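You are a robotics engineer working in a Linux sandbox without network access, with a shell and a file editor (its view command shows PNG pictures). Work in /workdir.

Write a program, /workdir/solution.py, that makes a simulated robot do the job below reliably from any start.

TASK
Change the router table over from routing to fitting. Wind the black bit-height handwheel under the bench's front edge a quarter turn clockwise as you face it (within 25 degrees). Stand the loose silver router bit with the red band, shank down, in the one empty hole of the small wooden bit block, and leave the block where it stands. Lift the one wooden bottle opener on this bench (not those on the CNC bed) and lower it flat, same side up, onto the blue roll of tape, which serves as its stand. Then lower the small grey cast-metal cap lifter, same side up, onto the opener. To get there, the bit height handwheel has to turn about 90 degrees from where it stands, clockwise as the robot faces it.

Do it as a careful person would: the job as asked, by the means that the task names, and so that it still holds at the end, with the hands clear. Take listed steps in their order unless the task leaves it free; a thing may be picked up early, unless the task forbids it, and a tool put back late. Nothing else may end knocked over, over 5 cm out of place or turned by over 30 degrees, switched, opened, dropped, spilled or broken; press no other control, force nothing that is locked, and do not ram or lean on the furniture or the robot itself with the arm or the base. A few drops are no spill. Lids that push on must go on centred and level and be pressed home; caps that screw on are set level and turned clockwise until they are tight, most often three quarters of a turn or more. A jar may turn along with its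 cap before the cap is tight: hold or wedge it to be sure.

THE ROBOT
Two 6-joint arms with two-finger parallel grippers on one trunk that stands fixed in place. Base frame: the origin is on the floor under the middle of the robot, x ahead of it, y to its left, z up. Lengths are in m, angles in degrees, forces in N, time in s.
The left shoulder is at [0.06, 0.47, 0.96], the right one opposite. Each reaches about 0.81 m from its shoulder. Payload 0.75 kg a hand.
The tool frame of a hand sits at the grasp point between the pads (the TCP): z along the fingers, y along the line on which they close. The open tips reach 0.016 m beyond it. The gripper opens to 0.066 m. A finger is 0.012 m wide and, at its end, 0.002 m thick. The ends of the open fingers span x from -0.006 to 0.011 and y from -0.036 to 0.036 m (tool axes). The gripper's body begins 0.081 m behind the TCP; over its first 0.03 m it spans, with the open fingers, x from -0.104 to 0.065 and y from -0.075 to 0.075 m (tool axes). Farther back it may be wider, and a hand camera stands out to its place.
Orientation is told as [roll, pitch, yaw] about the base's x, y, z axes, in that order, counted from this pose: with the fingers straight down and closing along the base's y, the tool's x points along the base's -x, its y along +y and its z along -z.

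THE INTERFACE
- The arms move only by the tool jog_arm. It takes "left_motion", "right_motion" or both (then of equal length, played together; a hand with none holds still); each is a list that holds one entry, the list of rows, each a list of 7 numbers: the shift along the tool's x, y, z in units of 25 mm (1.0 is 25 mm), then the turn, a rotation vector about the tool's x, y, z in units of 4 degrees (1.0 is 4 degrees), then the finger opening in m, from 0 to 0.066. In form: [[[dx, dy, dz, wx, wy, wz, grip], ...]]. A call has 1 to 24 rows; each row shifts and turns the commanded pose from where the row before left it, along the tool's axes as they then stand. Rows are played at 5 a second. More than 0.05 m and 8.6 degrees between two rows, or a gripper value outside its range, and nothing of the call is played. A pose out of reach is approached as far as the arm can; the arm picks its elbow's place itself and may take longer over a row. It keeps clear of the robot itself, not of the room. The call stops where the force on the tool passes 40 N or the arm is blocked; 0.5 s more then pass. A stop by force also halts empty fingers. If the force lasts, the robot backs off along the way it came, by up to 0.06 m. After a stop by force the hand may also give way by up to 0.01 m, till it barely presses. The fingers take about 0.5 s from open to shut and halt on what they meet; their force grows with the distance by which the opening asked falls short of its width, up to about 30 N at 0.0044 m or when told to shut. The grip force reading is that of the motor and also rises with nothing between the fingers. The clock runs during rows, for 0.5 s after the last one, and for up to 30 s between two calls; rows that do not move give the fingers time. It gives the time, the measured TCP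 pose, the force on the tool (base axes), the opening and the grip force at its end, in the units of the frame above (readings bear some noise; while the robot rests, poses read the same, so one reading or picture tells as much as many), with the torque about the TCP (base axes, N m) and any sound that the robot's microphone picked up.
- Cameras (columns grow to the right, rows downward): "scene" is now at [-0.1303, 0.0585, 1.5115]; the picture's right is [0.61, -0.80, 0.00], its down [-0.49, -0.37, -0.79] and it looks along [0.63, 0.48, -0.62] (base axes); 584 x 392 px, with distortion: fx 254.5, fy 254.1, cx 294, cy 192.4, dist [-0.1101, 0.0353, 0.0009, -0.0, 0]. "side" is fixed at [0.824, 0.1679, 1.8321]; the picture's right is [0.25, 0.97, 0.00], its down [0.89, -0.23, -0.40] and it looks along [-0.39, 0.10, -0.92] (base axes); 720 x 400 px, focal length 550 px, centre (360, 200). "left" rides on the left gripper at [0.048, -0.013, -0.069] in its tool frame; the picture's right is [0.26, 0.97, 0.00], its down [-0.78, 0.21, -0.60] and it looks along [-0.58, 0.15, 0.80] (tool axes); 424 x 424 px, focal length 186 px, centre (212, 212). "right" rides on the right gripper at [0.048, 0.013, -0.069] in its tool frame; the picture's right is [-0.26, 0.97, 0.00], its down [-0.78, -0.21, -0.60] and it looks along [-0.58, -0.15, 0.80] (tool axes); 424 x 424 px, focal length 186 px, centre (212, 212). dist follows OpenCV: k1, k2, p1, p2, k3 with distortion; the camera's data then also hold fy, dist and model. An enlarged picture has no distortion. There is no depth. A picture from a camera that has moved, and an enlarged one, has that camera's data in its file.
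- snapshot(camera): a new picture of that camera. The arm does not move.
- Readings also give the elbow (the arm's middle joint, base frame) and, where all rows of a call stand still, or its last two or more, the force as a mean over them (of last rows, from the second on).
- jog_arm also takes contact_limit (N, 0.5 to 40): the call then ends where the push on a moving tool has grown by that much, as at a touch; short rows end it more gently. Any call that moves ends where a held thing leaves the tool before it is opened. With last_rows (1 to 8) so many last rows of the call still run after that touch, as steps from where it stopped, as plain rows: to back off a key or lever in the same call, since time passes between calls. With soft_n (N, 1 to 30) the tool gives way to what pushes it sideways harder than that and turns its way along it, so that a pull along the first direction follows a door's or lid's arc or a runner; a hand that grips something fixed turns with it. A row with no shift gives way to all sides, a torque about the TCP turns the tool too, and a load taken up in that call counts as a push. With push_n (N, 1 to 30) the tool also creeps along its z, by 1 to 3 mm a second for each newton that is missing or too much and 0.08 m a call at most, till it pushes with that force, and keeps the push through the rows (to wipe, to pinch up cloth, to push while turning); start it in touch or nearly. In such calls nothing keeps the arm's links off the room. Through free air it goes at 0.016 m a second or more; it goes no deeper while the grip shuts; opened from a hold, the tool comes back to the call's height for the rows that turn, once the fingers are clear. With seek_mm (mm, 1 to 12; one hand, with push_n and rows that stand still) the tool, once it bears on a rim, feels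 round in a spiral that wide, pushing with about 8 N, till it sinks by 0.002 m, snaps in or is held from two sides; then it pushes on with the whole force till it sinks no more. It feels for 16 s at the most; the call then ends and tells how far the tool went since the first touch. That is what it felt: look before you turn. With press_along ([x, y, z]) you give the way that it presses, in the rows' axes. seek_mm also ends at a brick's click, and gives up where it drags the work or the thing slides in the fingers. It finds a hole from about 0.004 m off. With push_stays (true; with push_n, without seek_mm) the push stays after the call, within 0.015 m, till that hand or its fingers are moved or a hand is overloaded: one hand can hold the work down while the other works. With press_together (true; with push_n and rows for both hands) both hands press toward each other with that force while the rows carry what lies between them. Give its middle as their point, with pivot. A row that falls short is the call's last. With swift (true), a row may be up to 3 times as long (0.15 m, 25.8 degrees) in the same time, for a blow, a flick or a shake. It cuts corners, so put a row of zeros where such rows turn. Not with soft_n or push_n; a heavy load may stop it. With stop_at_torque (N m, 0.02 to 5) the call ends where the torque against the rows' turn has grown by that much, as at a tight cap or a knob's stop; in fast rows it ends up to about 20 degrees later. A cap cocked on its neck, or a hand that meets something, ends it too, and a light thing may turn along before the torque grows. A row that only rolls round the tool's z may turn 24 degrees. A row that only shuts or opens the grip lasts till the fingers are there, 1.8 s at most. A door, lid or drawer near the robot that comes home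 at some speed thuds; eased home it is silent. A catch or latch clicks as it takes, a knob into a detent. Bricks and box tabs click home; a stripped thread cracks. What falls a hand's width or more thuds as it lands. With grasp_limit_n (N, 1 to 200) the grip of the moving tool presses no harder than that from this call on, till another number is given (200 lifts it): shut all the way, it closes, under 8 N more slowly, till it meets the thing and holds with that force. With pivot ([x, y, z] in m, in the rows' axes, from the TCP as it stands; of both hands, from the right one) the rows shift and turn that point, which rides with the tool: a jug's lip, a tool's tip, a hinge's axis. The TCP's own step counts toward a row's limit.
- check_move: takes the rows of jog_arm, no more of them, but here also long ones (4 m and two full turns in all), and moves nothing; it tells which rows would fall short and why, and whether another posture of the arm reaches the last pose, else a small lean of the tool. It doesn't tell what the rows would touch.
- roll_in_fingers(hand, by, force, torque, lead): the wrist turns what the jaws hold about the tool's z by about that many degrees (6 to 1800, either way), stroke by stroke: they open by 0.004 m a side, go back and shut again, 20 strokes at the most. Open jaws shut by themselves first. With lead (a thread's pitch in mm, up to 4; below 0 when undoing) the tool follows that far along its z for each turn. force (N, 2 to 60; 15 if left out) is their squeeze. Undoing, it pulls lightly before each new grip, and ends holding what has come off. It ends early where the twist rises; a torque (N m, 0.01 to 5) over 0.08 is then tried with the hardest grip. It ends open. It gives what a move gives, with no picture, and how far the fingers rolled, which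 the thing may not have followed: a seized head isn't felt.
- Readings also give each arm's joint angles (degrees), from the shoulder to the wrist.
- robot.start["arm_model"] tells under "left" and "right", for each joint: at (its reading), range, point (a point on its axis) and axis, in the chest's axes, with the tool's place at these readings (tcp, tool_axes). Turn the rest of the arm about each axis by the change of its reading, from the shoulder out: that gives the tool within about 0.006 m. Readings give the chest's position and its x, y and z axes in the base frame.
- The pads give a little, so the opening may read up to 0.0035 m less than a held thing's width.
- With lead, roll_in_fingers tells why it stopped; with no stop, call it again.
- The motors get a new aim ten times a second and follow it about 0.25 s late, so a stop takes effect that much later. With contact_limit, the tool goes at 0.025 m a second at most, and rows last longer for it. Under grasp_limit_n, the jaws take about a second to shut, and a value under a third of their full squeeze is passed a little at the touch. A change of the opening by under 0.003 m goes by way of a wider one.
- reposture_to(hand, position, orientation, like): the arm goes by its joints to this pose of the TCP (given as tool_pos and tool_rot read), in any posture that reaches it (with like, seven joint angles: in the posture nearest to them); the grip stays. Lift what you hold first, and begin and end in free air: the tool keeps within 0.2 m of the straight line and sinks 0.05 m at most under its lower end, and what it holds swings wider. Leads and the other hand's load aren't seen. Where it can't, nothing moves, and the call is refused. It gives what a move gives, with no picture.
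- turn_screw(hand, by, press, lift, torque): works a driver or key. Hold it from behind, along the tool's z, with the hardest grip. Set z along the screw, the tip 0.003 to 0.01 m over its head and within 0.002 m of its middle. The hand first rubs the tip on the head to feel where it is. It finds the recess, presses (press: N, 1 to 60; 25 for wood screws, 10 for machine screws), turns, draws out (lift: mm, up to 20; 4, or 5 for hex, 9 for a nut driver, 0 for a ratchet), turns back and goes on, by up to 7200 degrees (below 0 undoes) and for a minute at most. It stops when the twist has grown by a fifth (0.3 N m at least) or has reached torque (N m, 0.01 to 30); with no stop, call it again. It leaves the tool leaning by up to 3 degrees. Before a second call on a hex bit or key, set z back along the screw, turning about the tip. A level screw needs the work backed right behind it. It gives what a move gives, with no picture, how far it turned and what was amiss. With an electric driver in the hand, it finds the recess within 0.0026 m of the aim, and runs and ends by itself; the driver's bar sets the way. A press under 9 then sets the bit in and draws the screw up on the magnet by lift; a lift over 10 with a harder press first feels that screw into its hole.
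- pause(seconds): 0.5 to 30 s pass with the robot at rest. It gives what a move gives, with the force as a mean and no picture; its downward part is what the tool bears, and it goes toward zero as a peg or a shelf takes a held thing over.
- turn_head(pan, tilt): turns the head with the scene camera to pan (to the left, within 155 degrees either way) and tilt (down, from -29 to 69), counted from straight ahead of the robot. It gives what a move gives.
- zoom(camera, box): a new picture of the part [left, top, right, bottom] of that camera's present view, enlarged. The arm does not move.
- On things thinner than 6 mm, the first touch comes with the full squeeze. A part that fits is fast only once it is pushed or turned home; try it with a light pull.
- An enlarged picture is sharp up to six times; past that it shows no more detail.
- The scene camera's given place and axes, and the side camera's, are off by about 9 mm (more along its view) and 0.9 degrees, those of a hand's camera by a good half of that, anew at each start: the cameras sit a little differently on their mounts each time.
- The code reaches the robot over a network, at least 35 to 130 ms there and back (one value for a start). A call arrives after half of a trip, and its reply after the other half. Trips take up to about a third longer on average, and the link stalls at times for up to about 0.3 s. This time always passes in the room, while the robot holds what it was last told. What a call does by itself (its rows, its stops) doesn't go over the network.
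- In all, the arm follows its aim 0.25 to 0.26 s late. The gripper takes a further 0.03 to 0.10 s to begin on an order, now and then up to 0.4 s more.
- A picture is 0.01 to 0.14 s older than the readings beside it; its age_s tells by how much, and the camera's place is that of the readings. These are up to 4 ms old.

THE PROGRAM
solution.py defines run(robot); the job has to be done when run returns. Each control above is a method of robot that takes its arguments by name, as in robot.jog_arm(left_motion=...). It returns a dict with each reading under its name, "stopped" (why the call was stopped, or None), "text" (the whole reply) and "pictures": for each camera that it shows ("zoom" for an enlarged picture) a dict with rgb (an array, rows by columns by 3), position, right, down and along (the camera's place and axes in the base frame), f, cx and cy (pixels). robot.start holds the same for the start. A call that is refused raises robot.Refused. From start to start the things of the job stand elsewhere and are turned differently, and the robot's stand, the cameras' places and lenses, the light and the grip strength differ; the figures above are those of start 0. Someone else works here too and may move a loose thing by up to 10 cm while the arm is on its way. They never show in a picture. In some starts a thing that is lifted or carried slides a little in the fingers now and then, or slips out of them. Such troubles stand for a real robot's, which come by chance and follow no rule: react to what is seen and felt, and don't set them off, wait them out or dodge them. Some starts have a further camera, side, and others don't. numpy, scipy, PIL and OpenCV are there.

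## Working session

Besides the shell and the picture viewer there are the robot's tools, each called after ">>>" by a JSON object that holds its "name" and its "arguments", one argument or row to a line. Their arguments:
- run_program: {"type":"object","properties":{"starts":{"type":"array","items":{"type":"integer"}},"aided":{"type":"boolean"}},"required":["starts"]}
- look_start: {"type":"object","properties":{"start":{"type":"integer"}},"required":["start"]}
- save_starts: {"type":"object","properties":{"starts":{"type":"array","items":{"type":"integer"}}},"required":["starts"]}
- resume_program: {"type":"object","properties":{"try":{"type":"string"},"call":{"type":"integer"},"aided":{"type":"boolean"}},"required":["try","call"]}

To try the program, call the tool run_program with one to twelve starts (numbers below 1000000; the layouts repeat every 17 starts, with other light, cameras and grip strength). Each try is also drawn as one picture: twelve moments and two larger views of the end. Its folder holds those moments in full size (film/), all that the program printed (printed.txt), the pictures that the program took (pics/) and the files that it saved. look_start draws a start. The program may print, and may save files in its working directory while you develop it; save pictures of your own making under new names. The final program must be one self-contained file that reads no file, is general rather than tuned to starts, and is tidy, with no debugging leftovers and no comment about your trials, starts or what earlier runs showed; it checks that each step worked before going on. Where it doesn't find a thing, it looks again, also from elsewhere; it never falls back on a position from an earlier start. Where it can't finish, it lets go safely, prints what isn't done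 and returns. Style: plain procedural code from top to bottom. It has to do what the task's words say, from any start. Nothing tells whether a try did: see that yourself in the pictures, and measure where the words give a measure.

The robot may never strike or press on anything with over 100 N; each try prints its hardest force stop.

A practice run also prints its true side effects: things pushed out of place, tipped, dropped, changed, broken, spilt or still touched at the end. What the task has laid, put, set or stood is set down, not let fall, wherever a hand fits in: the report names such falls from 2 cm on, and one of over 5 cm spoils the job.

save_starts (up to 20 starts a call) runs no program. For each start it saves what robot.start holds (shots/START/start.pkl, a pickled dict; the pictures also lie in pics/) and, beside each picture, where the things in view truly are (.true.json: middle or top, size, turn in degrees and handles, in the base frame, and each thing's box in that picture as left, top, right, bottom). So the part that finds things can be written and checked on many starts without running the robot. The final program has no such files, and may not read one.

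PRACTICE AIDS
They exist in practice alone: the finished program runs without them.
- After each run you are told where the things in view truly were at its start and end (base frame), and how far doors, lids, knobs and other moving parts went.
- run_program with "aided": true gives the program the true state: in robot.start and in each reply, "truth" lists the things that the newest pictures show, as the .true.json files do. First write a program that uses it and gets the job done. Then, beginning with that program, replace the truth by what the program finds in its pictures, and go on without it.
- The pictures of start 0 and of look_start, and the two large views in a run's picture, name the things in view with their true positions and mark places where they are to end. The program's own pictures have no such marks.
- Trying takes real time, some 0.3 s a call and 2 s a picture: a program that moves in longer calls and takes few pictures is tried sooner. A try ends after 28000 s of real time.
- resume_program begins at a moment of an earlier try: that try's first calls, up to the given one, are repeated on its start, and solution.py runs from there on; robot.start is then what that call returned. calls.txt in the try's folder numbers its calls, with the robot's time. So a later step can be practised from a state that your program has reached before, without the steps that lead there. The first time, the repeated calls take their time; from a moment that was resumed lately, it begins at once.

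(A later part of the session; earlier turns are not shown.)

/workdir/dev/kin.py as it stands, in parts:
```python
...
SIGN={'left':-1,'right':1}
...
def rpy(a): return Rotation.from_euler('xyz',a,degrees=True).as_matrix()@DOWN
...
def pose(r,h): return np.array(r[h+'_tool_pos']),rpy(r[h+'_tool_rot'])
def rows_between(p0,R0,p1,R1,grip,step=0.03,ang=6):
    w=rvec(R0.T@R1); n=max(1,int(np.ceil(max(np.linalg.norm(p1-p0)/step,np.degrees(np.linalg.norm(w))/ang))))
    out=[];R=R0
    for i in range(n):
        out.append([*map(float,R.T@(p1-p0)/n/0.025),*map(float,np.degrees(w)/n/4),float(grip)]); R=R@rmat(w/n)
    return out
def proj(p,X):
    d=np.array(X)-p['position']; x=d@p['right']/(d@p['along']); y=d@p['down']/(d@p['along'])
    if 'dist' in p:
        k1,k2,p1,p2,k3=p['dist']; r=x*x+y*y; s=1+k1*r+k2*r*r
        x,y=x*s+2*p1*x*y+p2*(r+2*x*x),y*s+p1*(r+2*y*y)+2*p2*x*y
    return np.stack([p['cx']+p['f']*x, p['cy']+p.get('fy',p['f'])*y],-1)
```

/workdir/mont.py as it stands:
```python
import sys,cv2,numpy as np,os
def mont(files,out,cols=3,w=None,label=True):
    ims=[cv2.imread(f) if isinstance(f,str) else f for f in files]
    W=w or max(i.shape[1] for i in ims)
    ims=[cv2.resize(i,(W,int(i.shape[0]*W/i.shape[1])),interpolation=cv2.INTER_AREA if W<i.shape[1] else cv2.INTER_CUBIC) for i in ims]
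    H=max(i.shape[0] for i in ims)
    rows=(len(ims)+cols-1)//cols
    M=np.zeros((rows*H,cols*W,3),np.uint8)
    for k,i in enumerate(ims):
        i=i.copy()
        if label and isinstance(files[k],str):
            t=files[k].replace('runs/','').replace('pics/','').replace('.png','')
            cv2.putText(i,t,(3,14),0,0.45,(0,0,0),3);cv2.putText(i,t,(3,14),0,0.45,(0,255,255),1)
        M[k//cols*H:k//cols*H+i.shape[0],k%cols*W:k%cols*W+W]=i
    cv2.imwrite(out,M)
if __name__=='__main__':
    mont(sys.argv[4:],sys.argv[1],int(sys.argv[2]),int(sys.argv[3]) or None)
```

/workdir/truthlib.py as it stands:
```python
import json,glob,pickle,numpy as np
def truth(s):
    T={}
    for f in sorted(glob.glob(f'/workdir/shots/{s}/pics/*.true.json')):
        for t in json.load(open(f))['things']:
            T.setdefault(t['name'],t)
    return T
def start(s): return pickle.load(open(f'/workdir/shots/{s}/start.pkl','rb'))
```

>>> {"name": "run_program", "arguments": {
  "starts": [1]
}}

```text
start 1: the program ran to its end; ended at 58 s after 64 calls; force stops 0; side effects: none; picture: runs/003_start1/film.png
truly, at the start (base frame, m): bit height handwheel middle [0.475, -0.16, 0.749], turned to -0.0 degrees (shut 0.0, open 360.0); straight bit middle [0.572, 0.143, 0.834], turned 90.0 degrees; fourth bit hole top [0.62, 0.024, 0.838], turned 0.0 degrees; rounded bottle opener middle [0.55, 0.41, 0.839], turned -90.0 degrees; masking tape middle [0.691, 0.345, 0.842], turned -90.0 degrees; cast cap lifter middle [0.669, 0.175, 0.841], turned -30.0 degrees; ball-nose bit middle [0.62, 0.048, 0.871], turned 0.0 degrees; v-groove bit middle [0.62, 0.072, 0.869], turned 0.0 degrees; bit block middle [0.62, 0.06, 0.845], turned -90.0 degrees; end mill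 middle [0.62, 0.096, 0.871], turned 0.0 degrees
truly, at the end (base frame, m): bit height handwheel middle [0.475, -0.16, 0.749], turned to -0.0 degrees (shut 0.0, open 360.0); straight bit middle [0.572, 0.143, 0.834], turned 90.0 degrees; fourth bit hole top [0.62, 0.024, 0.838], turned 0.0 degrees; rounded bottle opener middle [0.55, 0.41, 0.839], turned -90.0 degrees; masking tape middle [0.691, 0.345, 0.842], turned -90.0 degrees; cast cap lifter middle [0.669, 0.175, 0.841], turned -30.0 degrees; end mill middle [0.62, 0.096, 0.871], turned 0.0 degrees; v-groove bit middle [0.62, 0.072, 0.869], turned 0.0 degrees; ball-nose bit middle [0.62, 0.048, 0.871], turned 0.0 degrees; bit block middle [0.62, 0.06, 0.845], turned -90.0 degrees
truly, parts that move: bit height handwheel turns from 0 (shut) to 360 (open) degrees: -0 at the start, -0 to -0 on the way, -0 at the end; round-over bit turns from 0 (shut) to 360 (open) degrees: 0 at the start, 0 to 0 on the way, 0 at the end; outfeed featherboard knob turns from 0 (shut) to 180 (open) degrees: 0 at the start, 0 to 0 on the way, 0 at the end
 deg [-0.4  0.3 -0.1] dq [-0.1 -0.3  0.3  0.5  0.2 -0.2] [-24.4, 14.0, -8.8]
41.8 None [0.538 0.198 0.998] err mm [-1.2 -1.4  2.5] deg [-0.4  0.1 -0.2] dq [ 0.1 -0.1 -0.4  0.4  0.3 -0. ] [-24.7, 13.6, -9.3]
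42.6 None [0.518 0.198 0.998] err mm [  2.    0.4 -18.3] deg [ 0.8  2.1 -0.1] dq [-0.3  2.5 -1.   0.4  0.8 -0.4] [28.6, -16.4, 5.7]
43.3 None [0.498 0.198 0.998] err mm [  3.   -0.1 -14.1] deg [ 0.6  1.6 -0.2] dq [-0.3  2.2 -1.1  0.4  0.6 -0.5] [24.5, -13.4, 6.0]
44.1 None [0.498 0.218 0.998] err mm [  0.6  -2.5 -13.8] deg [ 0.5  1.6 -0.1] dq [ 0.1  2.  -0.8  0.4  0.5 -0.1] [23.0, -13.6, 5.5]
44.8 None [0.498 0.238 0.998] err mm [  0.9  -3.  -13.9] deg [ 0.5  1.6 -0.1] dq [ 0.1  1.9 -0.6  0.4  0.4 -0.1] [21.9, -12.1, 5.6]
45.6 None [0.498 0.218 0.998] err mm [-0.3  2.   1.3] deg [-0.3  0.2 -0.2] dq [-0.3 -0.3  0.2  0.4  0.2 -0.5] [-19.7, 12.5, -7.8]
46.3 None [0.498 0.198 0.998] err mm [-0.8  2.3  1.7] deg [-0.3  0.2 -0.2] dq [-0.3 -0.5  0.4  0.4  0.1 -0.5] [-20.7, 14.4, -8.3]
47.1 None [0.498 0.198 1.018] err mm [-0.5  1.6  0.4] deg [-0.3  0.1 -0.1] dq [-0.2 -0.5  0.6  0.4 -0.2 -0.4] [-21.2, 13.9, -10.2]
47.8 None [0.498 0.198 1.038] err mm [-0.4  1.1  0.8] deg [-0.3  0.1 -0.2] dq [-0.2 -0.3  0.3  0.4 -0.  -0.3] [-22.8, 14.4, -10.4]
48.7 None [0.498 0.198 1.018] err mm [ 1.7  0.  -2.4] deg [-0.1  0.5 -0.1] dq [-0.2  0.8 -1.1  0.4  0.7 -0.3] [14.2, -7.2, 7.0]
49.4 None [0.498 0.198 0.998] err mm [ 2.6 -0.4 -5. ] deg [ 0.1  0.8 -0.1] dq [-0.2  1.4 -1.5  0.4  0.9 -0.3] [15.9, -9.8, 7.4]
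[ 0.0022 -0.0007 -0.0062]
time_s: 56.7
left_tool_pos: [0.4997, 0.2976, 0.9832]
left_tool_rot: [1.2, -27.8, -0.9]
left_ft_force: [14.9, -9.6, 1.1]
left_moment: [0.08, 0.27, 0.12]
left_grip_width: 0.0659
left_grasp_force: 0.2
left_joint angles: [26.8, 8.2, 0.0, 99.0, -17.0, 49.3, 34.5]
left_elbow: [0.1509, 0.424, 1.2479]
right_tool_pos: [0.347, -0.0714, 1.0223]
right_tool_rot: [-0.8, 0.4, 0.0]
right_ft_force: [0.1, 0.2, -0.1]
right_moment: [0.0, 0.03, 0.01]
right_grip_width: 0.0659
right_grasp_force: 0.0
right_joint angles: [54.3, 28.5, 0.0, 56.3, -0.1, 96.0, 54.2]
right_elbow: [0.1741, -0.3109, 1.1949]
chest position: [0.0, -0.0, 0.9599]
chest axes: [[1.0, 0.0, 0.0], [0.0, 1.0, 0.0], [0.0, 0.0, 1.0]]
head pan, tilt: [6.5, 37.7]
57.4 None [0.5 0.3 1. ] err mm [ -0.5  -2.1 -17. ] deg [ 1.1  2.2 -0.4] dq [ 0.2  2.  -0.1  0.3  0.5 -0.5] [14.0, -9.1, 2.4]
58.2 None [0.5 0.3 1. ] err mm [ -0.6  -2.  -17. ] deg [ 1.1  2.2 -0.4] dq [ 0.2  2.  -0.   0.3  0.5 -0.5] [14.4, -8.5, 1.9]
```

```bash
cd /workdir; cat $(ls -d runs/* | tail -1)/printed.txt
```

```text
[ 49.1923   2.0542  71.7825  -0.0251 106.8032  49.1834] [ 49.2   2.   71.8   0.  106.8  49.1]
0.8 None [0.2928 0.2005 1.1415] err mm [-0.1  0.   0. ] deg [0. 0. 0.] dq [ 0.  -0.1  0.   0.  -0.  -0.1] [0.7, -1.0, 1.1]
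1.6 None [0.2928 0.2005 1.1415] err mm [-0.1  0.  -0.1] deg [0. 0. 0.] dq [ 0.  -0.1  0.   0.  -0.  -0.1] [0.6, -1.5, 1.1]
3.9 None [0.5 0.2 1. ] err mm [-2.9  1.9  1.1] deg [-0.1  0.6 -0.2] dq [-0.1 -0.5  0.7  0.4  0.3 -0.3] [-19.6, 12.4, -6.1]
4.7 None [0.5 0.2 1. ] err mm [-0.8  1.5  1.2] deg [-0.2  0.4 -0.2] dq [-0.2 -0.2  0.2  0.4  0.3 -0.4] [-20.7, 12.5, -7.2]
6.4 None [0.5 0.2 1. ] err mm [-0.5  1.4  1.4] deg [-0.3  0.3 -0.2] dq [-0.2 -0.2  0.1  0.4  0.3 -0.4] [-18.8, 10.0, -5.9]
8.2 None [0.5 0.2 1. ] err mm [-0.5  1.3  1.4] deg [-0.3  0.3 -0.1] dq [-0.2 -0.1  0.   0.4  0.3 -0.4] [-15.6, 8.8, -4.3]
axis 0
8.9 None [0.501 0.2   1.   ] err mm [-1.4  1.3  1.3] deg [-0.3  0.3 -0.1] dq [-0.2 -0.4  0.4  0.5  0.2 -0.4] [-21.6, 11.2, -7.0]
9.7 None [0.502 0.2   1.   ] err mm [-1.4  0.8  0.5] deg [-0.3  0.3 -0.2] dq [-0.1 -0.3  0.5  0.5 -0.  -0.3] [-22.8, 12.9, -7.9]
10.4 None [0.503 0.2   1.   ] err mm [-1.2  0.1  0.8] deg [-0.3  0.3 -0.2] dq [-0.2 -0.3  0.2  0.5  0.2 -0.3] [-23.6, 12.4, -8.6]
11.2 None [0.504 0.2   1.   ] err mm [-1.2 -0.4  0.7] deg [-0.3  0.3 -0.2] dq [-0.1 -0.1  0.2  0.5  0.1 -0.2] [-23.6, 12.4, -9.0]
11.9 None [0.505 0.2   1.   ] err mm [-1.5 -0.1  1.5] deg [-0.3  0.3 -0.2] dq [-0.  -0.2  0.1  0.5  0.2 -0.2] [-22.7, 13.2, -9.4]
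12.8 None [0.506 0.2   1.   ] err mm [-1.5 -0.4  0.8] deg [-0.3  0.3 -0.2] dq [-0.1 -0.2  0.2  0.5  0.2 -0.2] [-21.6, 12.2, -7.1]
13.6 None [0.505 0.2   1.   ] err mm [-0.5 -0.2  0.7] deg [-0.3  0.3 -0.2] dq [-0.1  0.1 -0.3  0.5  0.4 -0.2] [0.8, -1.1, 3.5]
14.3 None [0.504 0.2   1.   ] err mm [ 0.3 -0.4 -0.2] deg [-0.3  0.4 -0.2] dq [-0.2  0.4 -0.5  0.5  0.4 -0.3] [9.8, -6.2, 7.2]
15.1 None [0.503 0.2   1.   ] err mm [ 0.9  0.1 -1.7] deg [-0.2  0.6 -0.2] dq [-0.3  0.6 -0.7  0.5  0.5 -0.5] [13.2, -9.0, 7.5]
15.8 None [0.502 0.2   1.   ] err mm [ 1.6  0.3 -2.9] deg [-0.1  0.6 -0.2] dq [-0.3  0.8 -0.8  0.5  0.6 -0.5] [14.6, -7.7, 7.1]
16.6 None [0.501 0.2   1.   ] err mm [ 2.   0.7 -5.4] deg [ 0.   0.8 -0.2] dq [-0.4  1.  -0.8  0.5  0.5 -0.6] [16.2, -9.0, 6.7]
17.4 None [0.5 0.2 1. ] err mm [ 2.5  0.9 -6.6] deg [ 0.1  1.  -0.2] dq [-0.4  1.3 -0.9  0.5  0.6 -0.5] [17.8, -10.4, 6.7]
18.1 None [0.499 0.2   1.   ] err mm [ 2.9  1.2 -8.6] deg [ 0.2  1.2 -0.2] dq [-0.5  1.5 -0.9  0.5  0.6 -0.6] [19.4, -10.9, 7.3]
18.9 None [0.498 0.2   1.   ] err mm [  2.3   0.9 -11.9] deg [ 0.4  1.5 -0.2] dq [-0.4  1.7 -0.6  0.5  0.4 -0.6] [22.2, -12.7, 6.0]
axis 1
19.6 None [0.498 0.201 1.   ] err mm [  2.2  -0.2 -11.9] deg [ 0.4  1.5 -0.2] dq [-0.3  1.8 -0.9  0.5  0.5 -0.5] [18.3, -9.4, 4.0]
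20.4 None [0.498 0.202 1.   ] err mm [  2.2  -0.9 -12.6] deg [ 0.4  1.5 -0.2] dq [-0.2  1.9 -0.9  0.5  0.5 -0.4] [22.5, -14.0, 5.5]
21.2 None [0.498 0.203 1.   ] err mm [  1.4  -1.6 -14.3] deg [ 0.5  1.7 -0.2] dq [-0.1  2.1 -0.8  0.5  0.5 -0.3] [24.0, -15.6, 5.5]
21.9 None [0.498 0.204 1.   ] err mm [  1.1  -2.  -14.3] deg [ 0.5  1.8 -0.2] dq [-0.1  2.1 -0.9  0.5  0.6 -0.3] [24.5, -15.7, 6.1]
22.7 None [0.498 0.205 1.   ] err mm [  0.7  -2.4 -14.8] deg [ 0.5  1.8 -0.2] dq [ 0.   2.  -0.7  0.5  0.5 -0.2] [24.6, -14.9, 6.4]
23.4 None [0.498 0.206 1.   ] err mm [  1.1  -2.3 -14.6] deg [ 0.5  1.8 -0.2] dq [-0.1  2.1 -0.8  0.5  0.6 -0.2] [24.9, -15.6, 6.3]
24.2 None [0.498 0.205 1.   ] err mm [  1.   -1.1 -14.8] deg [ 0.5  1.8 -0.2] dq [-0.2  2.  -0.5  0.5  0.4 -0.3] [17.9, -10.9, 2.7]
24.9 None [0.498 0.204 1.   ] err mm [  1.   -0.1 -14.6] deg [ 0.5  1.8 -0.2] dq [-0.3  1.8 -0.3  0.5  0.3 -0.4] [9.3, -6.5, -0.7]
25.7 None [0.498 0.203 1.   ] err mm [  1.1   0.8 -14.3] deg [ 0.5  1.8 -0.2] dq [-0.4  1.6 -0.1  0.5  0.2 -0.5] [-0.9, 1.4, -5.9]
26.4 None [0.498 0.202 1.   ] err mm [  0.9   1.4 -14.2] deg [ 0.5  1.7 -0.1] dq [-0.4  1.4  0.2  0.5  0.2 -0.6] [-7.3, 4.4, -7.4]
27.2 None [0.498 0.201 1.   ] err mm [  0.7   1.8 -12.9] deg [ 0.4  1.6 -0.1] dq [-0.5  1.3  0.1  0.5  0.1 -0.6] [-8.4, 6.7, -8.7]
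27.9 None [0.498 0.2   1.   ] err mm [ 1.5  1.1 -9.3] deg [ 0.2  1.3 -0.2] dq [-0.4  1.2 -0.2  0.5  0.3 -0.6] [-10.3, 7.3, -8.9]
28.7 None [0.498 0.199 1.   ] err mm [ 1.8  1.7 -7.9] deg [ 0.1  1.1 -0.2] dq [-0.4  1.  -0.4  0.5  0.4 -0.6] [-13.2, 9.6, -7.4]
29.6 None [0.498 0.198 1.   ] err mm [ 1.1  1.5 -7.4] deg [ 0.1  1.1 -0.2] dq [-0.3  0.8 -0.1  0.5  0.3 -0.5] [-12.1, 7.9, -8.4]
axis 2
30.3 None [0.498 0.198 1.001] err mm [ 1.2  1.  -7.8] deg [ 0.   1.  -0.2] dq [-0.3  0.8  0.   0.5  0.1 -0.5] [-3.3, 3.0, -4.3]
31.1 None [0.498 0.198 1.002] err mm [ 1.   1.  -6.9] deg [ 0.1  1.  -0.2] dq [-0.3  0.9 -0.2  0.5  0.3 -0.5] [-15.6, 9.6, -9.1]
31.8 None [0.498 0.198 1.003] err mm [ 0.8  1.  -7.4] deg [ 0.1  1.1 -0.2] dq [-0.3  0.9 -0.   0.5  0.1 -0.5] [-13.4, 8.7, -8.0]
32.6 None [0.498 0.198 1.004] err mm [ 0.7  1.1 -7.4] deg [ 0.1  1.1 -0.2] dq [-0.3  0.8  0.   0.5  0.2 -0.5] [-13.6, 8.6, -9.6]
33.3 None [0.498 0.198 1.005] err mm [ 0.7  1.1 -8.1] deg [ 0.1  1.1 -0.2] dq [-0.3  0.8  0.2  0.5  0.  -0.5] [-12.3, 8.5, -8.5]
34.1 None [0.498 0.198 1.006] err mm [ 0.4  1.3 -8.2] deg [ 0.1  1.1 -0.2] dq [-0.3  0.8  0.2  0.5  0.1 -0.5] [-13.7, 8.5, -8.2]
34.8 None [0.498 0.198 1.005] err mm [ 0.4  1.2 -7. ] deg [ 0.1  1.1 -0.2] dq [-0.3  0.7 -0.   0.5  0.3 -0.5] [-3.4, 2.8, -3.4]
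35.6 None [0.498 0.198 1.004] err mm [ 0.4  1.2 -5.9] deg [ 0.1  1.1 -0.2] dq [-0.3  0.7 -0.3  0.5  0.5 -0.5] [1.9, -0.9, 1.2]
36.3 None [0.498 0.198 1.003] err mm [ 0.9  0.8 -4.9] deg [ 0.   0.9 -0.2] dq [-0.3  0.8 -0.5  0.5  0.5 -0.5] [8.8, -4.3, 3.7]
37.1 None [0.498 0.198 1.002] err mm [ 1.5  0.3 -3.9] deg [-0.1  0.8 -0.2] dq [-0.3  0.8 -0.7  0.5  0.6 -0.5] [14.0, -8.1, 6.4]
37.8 None [0.498 0.198 1.001] err mm [ 1.5  0.4 -4.7] deg [-0.1  0.8 -0.2] dq [-0.3  0.8 -0.6  0.5  0.4 -0.5] [14.7, -8.0, 7.5]
38.6 None [0.498 0.198 1.   ] err mm [ 1.3  0.3 -4.4] deg [-0.1  0.8 -0.2] dq [-0.3  0.8 -0.6  0.5  0.5 -0.5] [15.0, -9.2, 7.3]
39.3 None [0.498 0.198 0.999] err mm [ 1.3  0.1 -4.2] deg [-0.1  0.8 -0.2] dq [-0.3  0.9 -0.6  0.5  0.5 -0.5] [15.8, -9.2, 7.1]
40.1 None [0.498 0.198 0.998] err mm [ 1.4  0.3 -4.3] deg [-0.1  0.8 -0.2] dq [-0.3  0.9 -0.7  0.5  0.5 -0.5] [15.5, -8.9, 6.2]
big
41.0 None [0.518 0.198 0.998] err mm [-1.7 -0.2  1. ] deg [-0.4  0.3 -0.1] dq [-0.1 -0.3  0.3  0.5  0.2 -0.2] [-24.4, 14.0, -8.8]
41.8 None [0.538 0.198 0.998] err mm [-1.2 -1.4  2.5] deg [-0.4  0.1 -0.2] dq [ 0.1 -0.1 -0.4  0.4  0.3 -0. ] [-24.7, 13.6, -9.3]
42.6 None [0.518 0.198 0.998] err mm [  2.    0.4 -18.3] deg [ 0.8  2.1 -0.1] dq [-0.3  2.5 -1.   0.4  0.8 -0.4] [28.6, -16.4, 5.7]
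43.3 None [0.498 0.198 0.998] err mm [  3.   -0.1 -14.1] deg [ 0.6  1.6 -0.2] dq [-0.3  2.2 -1.1  0.4  0.6 -0.5] [24.5, -13.4, 6.0]
44.1 None [0.498 0.218 0.998] err mm [  0.6  -2.5 -13.8] deg [ 0.5  1.6 -0.1] dq [ 0.1  2.  -0.8  0.4  0.5 -0.1] [23.0, -13.6, 5.5]
44.8 None [0.498 0.238 0.998] err mm [  0.9  -3.  -13.9] deg [ 0.5  1.6 -0.1] dq [ 0.1  1.9 -0.6  0.4  0.4 -0.1] [21.9, -12.1, 5.6]
45.6 None [0.498 0.218 0.998] err mm [-0.3  2.   1.3] deg [-0.3  0.2 -0.2] dq [-0.3 -0.3  0.2  0.4  0.2 -0.5] [-19.7, 12.5, -7.8]
46.3 None [0.498 0.198 0.998] err mm [-0.8  2.3  1.7] deg [-0.3  0.2 -0.2] dq [-0.3 -0.5  0.4  0.4  0.1 -0.5] [-20.7, 14.4, -8.3]
47.1 None [0.498 0.198 1.018] err mm [-0.5  1.6  0.4] deg [-0.3  0.1 -0.1] dq [-0.2 -0.5  0.6  0.4 -0.2 -0.4] [-21.2, 13.9, -10.2]
47.8 None [0.498 0.198 1.038] err mm [-0.4  1.1  0.8] deg [-0.3  0.1 -0.2] dq [-0.2 -0.3  0.3  0.4 -0.  -0.3] [-22.8, 14.4, -10.4]
48.7 None [0.498 0.198 1.018] err mm [ 1.7  0.  -2.4] deg [-0.1  0.5 -0.1] dq [-0.2  0.8 -1.1  0.4  0.7 -0.3] [14.2, -7.2, 7.0]
49.4 None [0.498 0.198 0.998] err mm [ 2.6 -0.4 -5. ] deg [ 0.1  0.8 -0.1] dq [-0.2  1.4 -1.5  0.4  0.9 -0.3] [15.9, -9.8, 7.4]
[ 0.0022 -0.0007 -0.0062]
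time_s: 56.7
left_tool_pos: [0.4997, 0.2976, 0.9832]
left_tool_rot: [1.2, -27.8, -0.9]
left_ft_force: [14.9, -9.6, 1.1]
left_moment: [0.08, 0.27, 0.12]
left_grip_width: 0.0659
left_grasp_force: 0.2
left_joint angles: [26.8, 8.2, 0.0, 99.0, -17.0, 49.3, 34.5]
left_elbow: [0.1509, 0.424, 1.2479]
right_tool_pos: [0.347, -0.0714, 1.0223]
right_tool_rot: [-0.8, 0.4, 0.0]
right_ft_force: [0.1, 0.2, -0.1]
right_moment: [0.0, 0.03, 0.01]
right_grip_width: 0.0659
right_grasp_force: 0.0
right_joint angles: [54.3, 28.5, 0.0, 56.3, -0.1, 96.0, 54.2]
right_elbow: [0.1741, -0.3109, 1.1949]
chest position: [0.0, -0.0, 0.9599]
chest axes: [[1.0, 0.0, 0.0], [0.0, 1.0, 0.0], [0.0, 0.0, 1.0]]
head pan, tilt: [6.5, 37.7]
57.4 None [0.5 0.3 1. ] err mm [ -0.5  -2.1 -17. ] deg [ 1.1  2.2 -0.4] dq [ 0.2  2.  -0.1  0.3  0.5 -0.5] [14.0, -9.1, 2.4]
58.2 None [0.5 0.3 1. ] err mm [ -0.6  -2.  -17. ] deg [ 1.1  2.2 -0.4] dq [ 0.2  2.  -0.   0.3  0.5 -0.5] [14.4, -8.5, 1.9]
```

```bash
cd /workdir; cat > dev/e2.py <<'E'
def run(robot):
    r=robot.start
    T={t['name']:t for t in r['truth']}
    O=np.array(T['bit height handwheel']['pivot'])+[0.389,0.24,0.085]
    for h in ('left','right'):
        p,R=pose(r,h)
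        rows=rows_between(p,R,np.array([0.27,-0.62*SIGN[h],1.1]),rpy([0,0,-20*SIGN[h]]),0.066,step=0.04)
        robot.jog_arm(**{h+'_motion':[rows]})
    c=O+[-0.25,0.1,0]-[-0.12,0,1.5]
    robot.turn_head(pan=float(np.degrees(np.arctan2(c[1],c[0]))),tilt=float(np.degrees(np.arctan2(-c[2],np.hypot(*c[:2])))))
    for cam in ('scene','side'):
        p=robot.snapshot(camera=cam)['pictures'][cam]
        H,W=p['rgb'].shape[:2]
        L=[(T[n]['centre'],k) for n,k in (('bit height handwheel',6),('straight bit',6),('bit block',6),('cast cap lifter',6),('rounded bottle opener',2.3 if cam=='side' else 4),('masking tape',5))]
        L+=[(O+[x,y,0],3) for x in (-0.25,0) for y in (-0.3,0,0.3)]
        for X,k in L:
            u,v=proj(p,X)
            try: robot.zoom(camera=cam,box=[int(max(0,u-W/k/2)),int(max(0,v-H/k/2)),int(min(W,u+W/k/2)),int(min(H,v+H/k/2))])
            except robot.Refused as e: print(e)
E
cat dev/kin.py dev/e2.py > solution.py
```

```text
(no output)
```

>>> {"name": "run_program", "arguments": {
  "starts": [2,3,8,16],
  "aided": true
}}

```text
start 2: the program ran to its end; ended at 9 s after 29 calls; force stops 0; side effects: none; picture: runs/004_start2/film.png
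truly, at the start (base frame, m): bit height handwheel middle [0.425, -0.31, 0.749], turned to -0.0 degrees (shut 0.0, open 360.0); straight bit middle [0.522, -0.008, 0.834], turned 90.0 degrees; fourth bit hole top [0.57, -0.126, 0.838], turned 0.0 degrees; rounded bottle opener middle [0.486, 0.281, 0.839], turned 85.0 degrees; masking tape middle [0.641, 0.19, 0.842], turned 3.0 degrees; cast cap lifter middle [0.517, 0.082, 0.841], turned 169.0 degrees; ball-nose bit middle [0.57, -0.102, 0.871], turned 0.0 degrees; v-groove bit middle [0.57, -0.078, 0.869], turned 0.0 degrees; end mill middle [0.57, -0.054, 0.871], turned 0.0 degrees; bit block middle [0.57, -0.09, 0.845], turned -90.0 degrees
truly, at the end (base frame, m): bit height handwheel middle [0.425, -0.31, 0.749], turned to -0.0 degrees (shut 0.0, open 360.0); straight bit middle [0.522, -0.008, 0.834], turned 90.0 degrees; fourth bit hole top [0.57, -0.126, 0.838], turned 0.0 degrees; rounded bottle opener middle [0.486, 0.281, 0.839], turned 85.0 degrees; masking tape middle [0.641, 0.19, 0.842], turned 3.0 degrees; cast cap lifter middle [0.517, 0.082, 0.841], turned 169.0 degrees
truly, parts that move: bit height handwheel turns from 0 (shut) to 360 (open) degrees: -0 at the start, -0 to -0 on the way, -0 at the end

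start 3: the program ran to its end; ended at 9 s after 29 calls; force stops 0; side effects: none; picture: runs/004_start3/film.png
truly, at the start (base frame, m): bit height handwheel middle [0.325, -0.31, 0.749], turned to -0.0 degrees (shut 0.0, open 360.0); straight bit middle [0.422, -0.007, 0.834], turned 90.0 degrees; fourth bit hole top [0.47, -0.126, 0.838], turned 0.0 degrees; rounded bottle opener middle [0.4, 0.26, 0.839], turned -90.0 degrees; masking tape middle [0.56, 0.295, 0.842], turned 101.0 degrees; cast cap lifter middle [0.472, 0.062, 0.841], turned -110.0 degrees; v-groove bit middle [0.47, -0.078, 0.869], turned 0.0 degrees; ball-nose bit middle [0.47, -0.102, 0.871], turned 0.0 degrees; end mill middle [0.47, -0.054, 0.871], turned 0.0 degrees; bit block middle [0.47, -0.09, 0.845], turned -90.0 degrees; round-over bit middle [0.725, -0.07, 0.826], turned to 0.0 degrees (shut 0.0, open 360.0)
truly, at the end (base frame, m): bit height handwheel middle [0.325, -0.31, 0.749], turned to -0.0 degrees (shut 0.0, open 360.0); straight bit middle [0.422, -0.007, 0.834], turned 90.0 degrees; fourth bit hole top [0.47, -0.126, 0.838], turned 0.0 degrees; rounded bottle opener middle [0.4, 0.26, 0.839], turned -90.0 degrees; masking tape middle [0.56, 0.295, 0.842], turned 101.0 degrees; cast cap lifter middle [0.472, 0.062, 0.841], turned -110.0 degrees
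truly, parts that move: bit height handwheel turns from 0 (shut) to 360 (open) degrees: -0 at the start, -0 to -0 on the way, -0 at the end; round-over bit turns from 0 (shut) to 360 (open) degrees: 0 at the start, 0 to 0 on the way, 0 at the end

start 8: the program ran to its end; ended at 10 s after 29 calls; force stops 0; side effects: none; picture: runs/004_start8/film.png
truly, at the start (base frame, m): bit height handwheel middle [0.425, -0.21, 0.749], turned to -0.0 degrees (shut 0.0, open 360.0); straight bit middle [0.522, 0.092, 0.834], turned 90.0 degrees; fourth bit hole top [0.57, -0.026, 0.838], turned 0.0 degrees; rounded bottle opener middle [0.526, 0.472, 0.839], turned -178.0 degrees; masking tape middle [0.641, 0.295, 0.842], turned -90.0 degrees; cast cap lifter middle [0.539, 0.16, 0.841], turned -98.0 degrees; v-groove bit middle [0.57, 0.022, 0.869], turned 0.0 degrees; ball-nose bit middle [0.57, -0.002, 0.871], turned 0.0 degrees; end mill middle [0.57, 0.046, 0.871], turned 0.0 degrees; bit block middle [0.57, 0.01, 0.845], turned -90.0 degrees
truly, at the end (base frame, m): bit height handwheel middle [0.425, -0.21, 0.749], turned to -0.0 degrees (shut 0.0, open 360.0); straight bit middle [0.522, 0.092, 0.834], turned 90.0 degrees; fourth bit hole top [0.57, -0.026, 0.838], turned 0.0 degrees; rounded bottle opener middle [0.526, 0.472, 0.839], turned -178.0 degrees; masking tape middle [0.641, 0.295, 0.842], turned -90.0 degrees; cast cap lifter middle [0.539, 0.16, 0.841], turned -98.0 degrees
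truly, parts that move: bit height handwheel turns from 0 (shut) to 360 (open) degrees: -0 at the start, -0 to -0 on the way, -0 at the end

start 16: the program ran to its end; ended at 9 s after 29 calls; force stops 0; side effects: none; picture: runs/004_start16/film.png
truly, at the start (base frame, m): bit height handwheel middle [0.275, -0.26, 0.749], turned to -0.0 degrees (shut 0.0, open 360.0); straight bit middle [0.372, 0.043, 0.834], turned 90.0 degrees; fourth bit hole top [0.42, -0.076, 0.838], turned 0.0 degrees; rounded bottle opener middle [0.35, 0.31, 0.839], turned -90.0 degrees; masking tape middle [0.491, 0.245, 0.842], turned -90.0 degrees; cast cap lifter middle [0.375, 0.114, 0.841], turned 179.0 degrees; v-groove bit middle [0.42, -0.028, 0.869], turned 0.0 degrees; ball-nose bit middle [0.42, -0.052, 0.871], turned 0.0 degrees; end mill middle [0.42, -0.004, 0.871], turned 0.0 degrees; bit block middle [0.42, -0.04, 0.845], turned -90.0 degrees; round-over bit middle [0.675, -0.02, 0.826], turned to 0.0 degrees (shut 0.0, open 360.0); infeed featherboard knob middle [0.766, -0.17, 0.918], turned to 0.0 degrees (shut 0.0, open 180.0)
truly, at the end (base frame, m): bit height handwheel middle [0.275, -0.26, 0.749], turned to -0.0 degrees (shut 0.0, open 360.0); straight bit middle [0.372, 0.043, 0.834], turned 90.0 degrees; fourth bit hole top [0.42, -0.076, 0.838], turned 0.0 degrees; rounded bottle opener middle [0.35, 0.31, 0.839], turned -90.0 degrees; masking tape middle [0.491, 0.245, 0.842], turned -90.0 degrees; cast cap lifter middle [0.375, 0.114, 0.841], turned 179.0 degrees; sander switch middle [0.668, -0.613, 0.943], slid to 0.0 (shut 0.0, open 0.014); sanding block middle [0.57, 0.8, 0.844], turned -10.0 degrees
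truly, parts that move: bit height handwheel turns from 0 (shut) to 360 (open) degrees: -0 at the start, -0 to -0 on the way, -0 at the end; round-over bit turns from 0 (shut) to 360 (open) degrees: 0 at the start, 0 to 0 on the way, 0 at the end; infeed featherboard knob turns from 0 (shut) to 180 (open) degrees: 0 at the start, 0 to 0 on the way, 0 at the end; sander switch slides from 0 (shut) to 14 (open) mm: 0 at the start, 0 to 0 on the way, 0 at the end
427 is not a number from 0 to 400
```

```bash
cd /workdir; ls runs; d=$(ls -d runs/*start16 | tail -1); python3 mont.py v/a.png 4 500 $(ls $d/pics/*.png | grep -v 000_ )
```

```text
002_start1
003_start1
004_start16
004_start2
004_start3
004_start8
```

View /workdir/v/a.png

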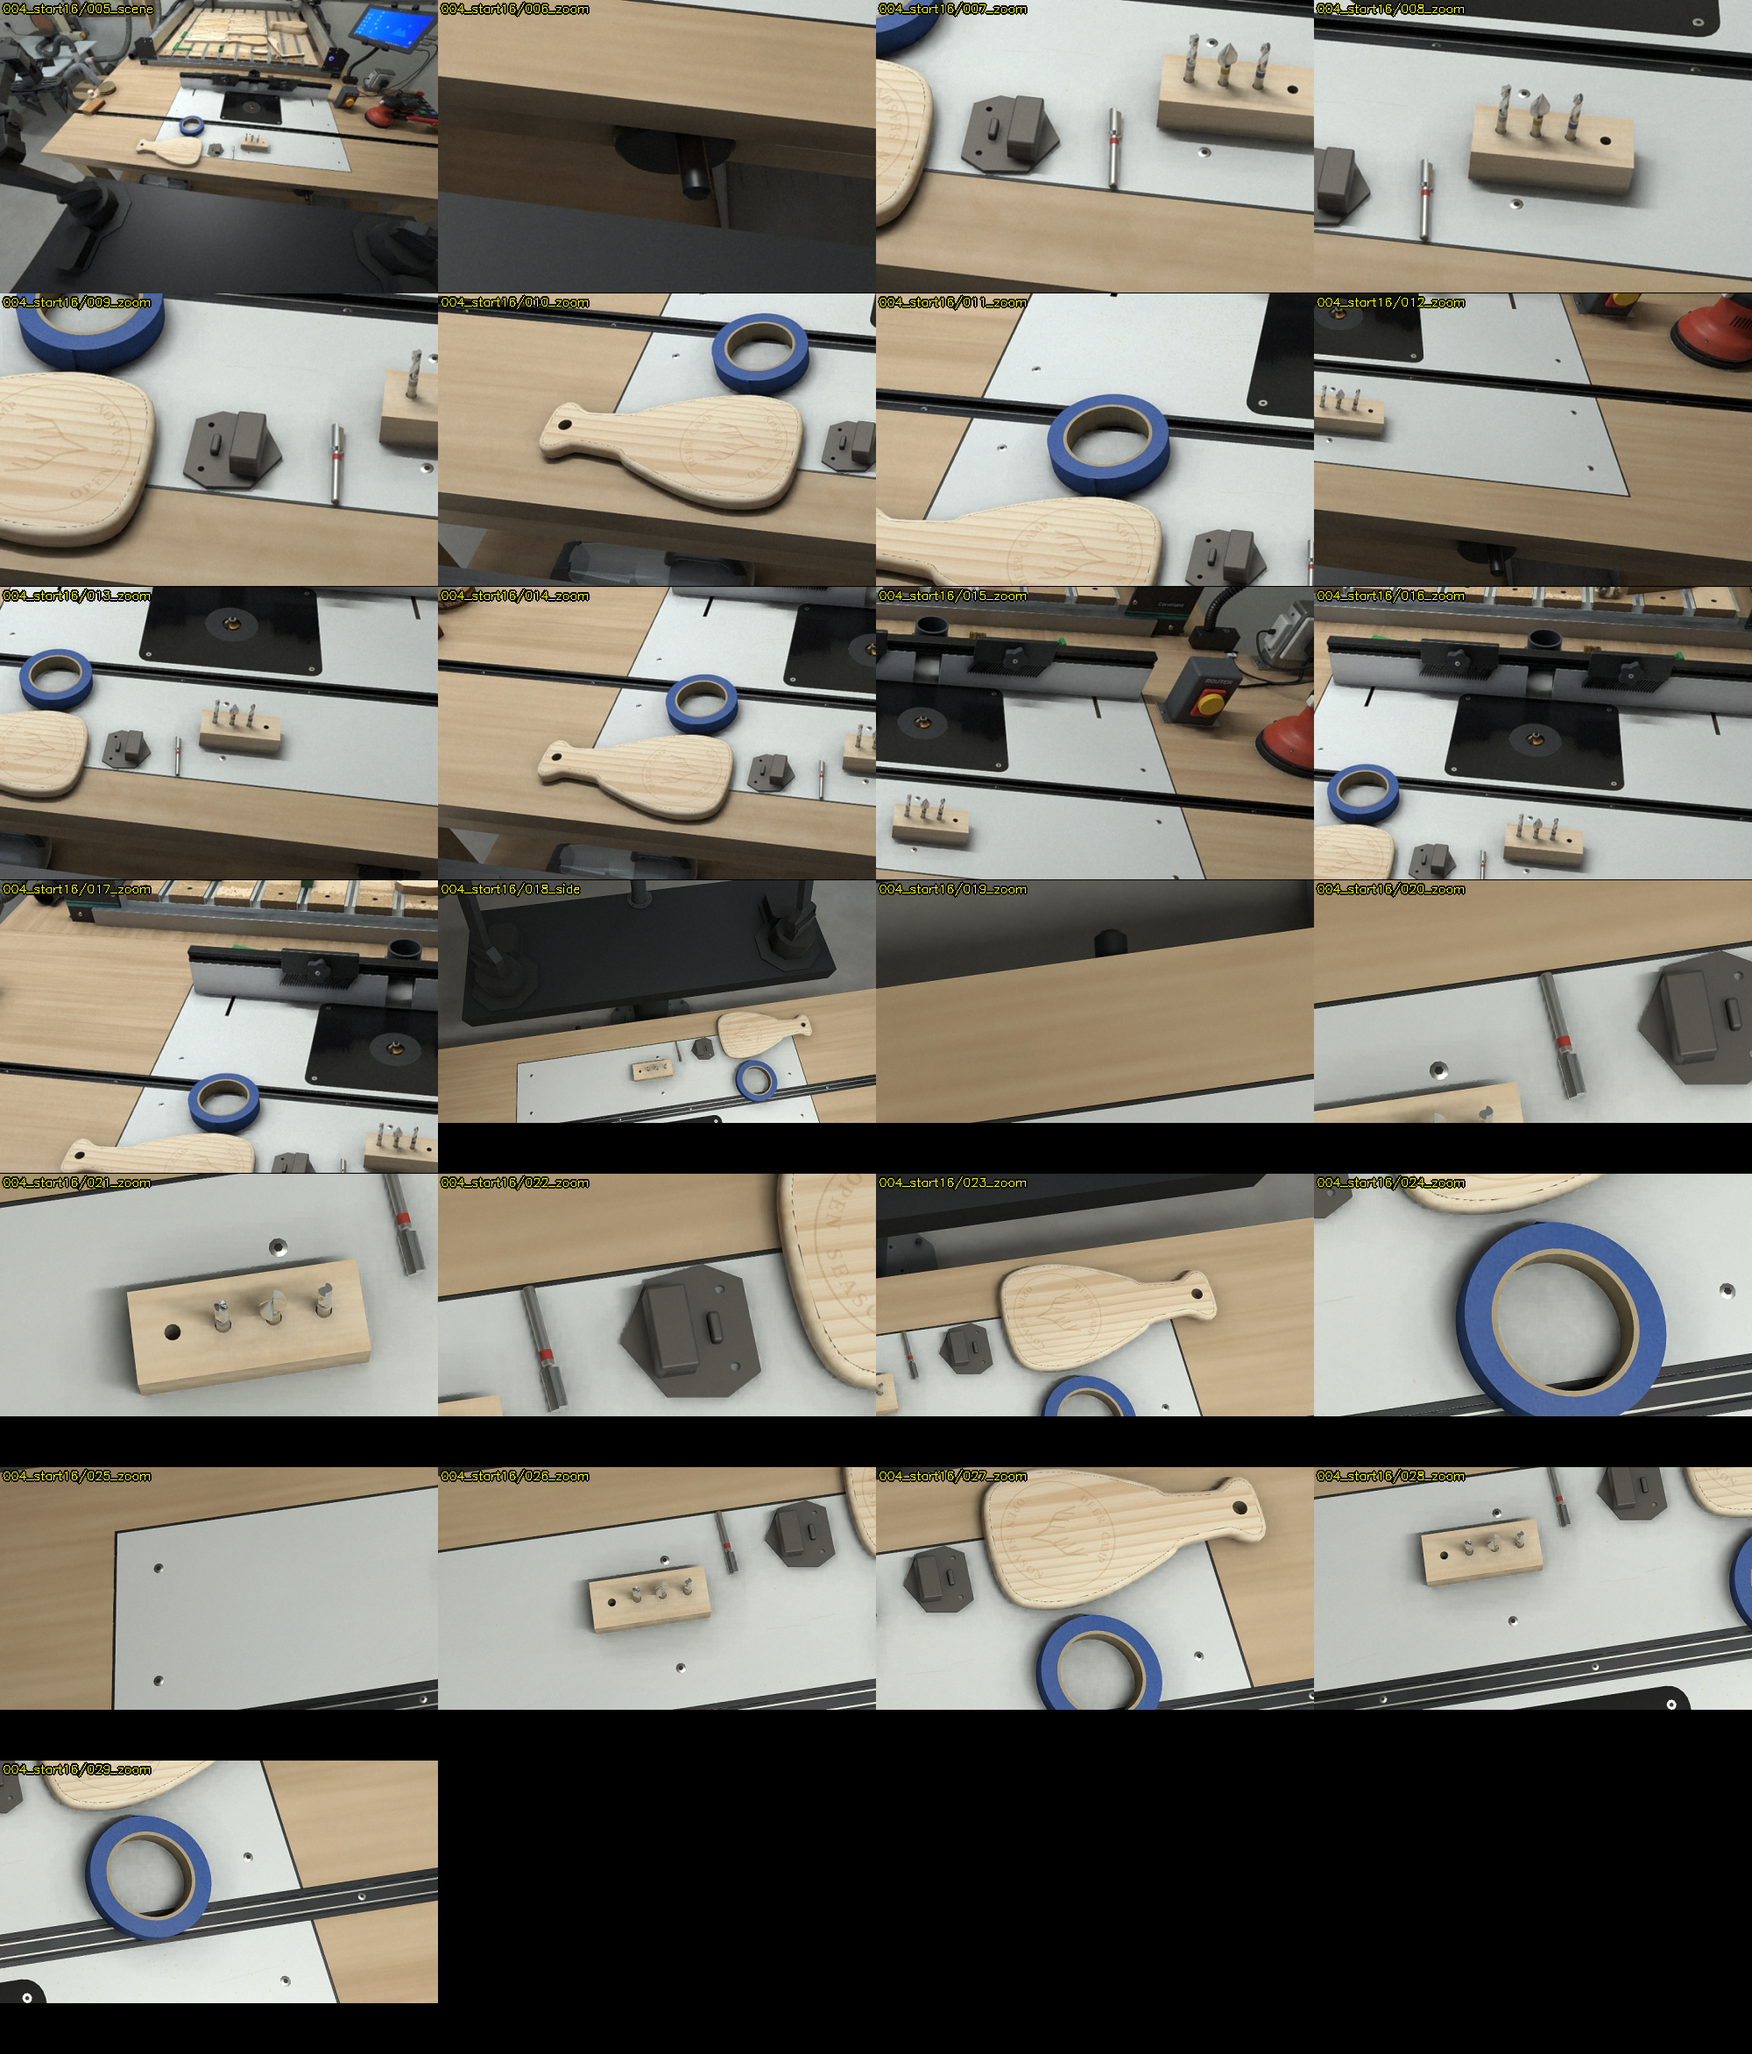

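```bash
cd /workdir; cat > dev/tools.py <<'E'
import sys,json,glob,os
sys.path.insert(0,'/workdir'); sys.path.insert(0,'/workdir/dev')
import numpy as np, cv2
from truthlib import truth,start
from mont import mont
np.set_printoptions(precision=4,suppress=True,linewidth=160)
def load(f):
    f=f.replace('.png','').replace('.json','')
    p=json.load(open(f+'.json'))
    for k in ('position','right','down','along','dist'):
        if k in p: p[k]=np.array(p[k],float)
    p['rgb']=np.ascontiguousarray(cv2.imread(f+'.png')[:,:,::-1]); p['file']=f
    return p
def origin(s): return np.array(truth(s%17)['bit height handwheel']['pivot'])+[0.389,0.24,0.085]
E
cat > dev/o1.py <<'E'
from tools import *
from kin import proj
def ortho(p,O,xr,yr,res,z=0):
    xs=np.arange(xr[1],xr[0],-res); ys=np.arange(yr[1],yr[0],-res)
    X,Y=np.meshgrid(xs,ys,indexing='ij')
    uv=proj(p,np.stack([X,Y,X*0+z],-1)+O).astype(np.float32)
    im=cv2.remap(p['rgb'],uv[...,0],uv[...,1],cv2.INTER_CUBIC)[:,:,::-1].copy()
    return im,xs,ys
if __name__=='__main__':
  out=[]
  for s in (2,8):
    p=load(f'runs/004_start{s}/pics/018_side')
    im,xs,ys=ortho(p,origin(s),(-0.75,0.35),(-0.8,1.0),0.001)
    for x in np.arange(-0.7,0.35,0.1):
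        i=int((0.35-x)*1000); cv2.line(im,(0,i),(30,i),(0,0,255)); cv2.putText(im,'%.1f'%x,(32,i),0,0.5,(0,0,255))
        for y in np.arange(-0.8,1,0.1): cv2.circle(im,(int((1-y)*1000),i),2,(0,0,255),-1)
    for y in np.arange(-0.8,1,0.1): cv2.putText(im,'%.1f'%y,(int((1-y)*1000),1090),0,0.5,(0,0,255))
    out.append(im)
  cv2.imwrite('v/a.png',np.vstack(out))
E
python3 dev/o1.py
```

```text
(no output)
```

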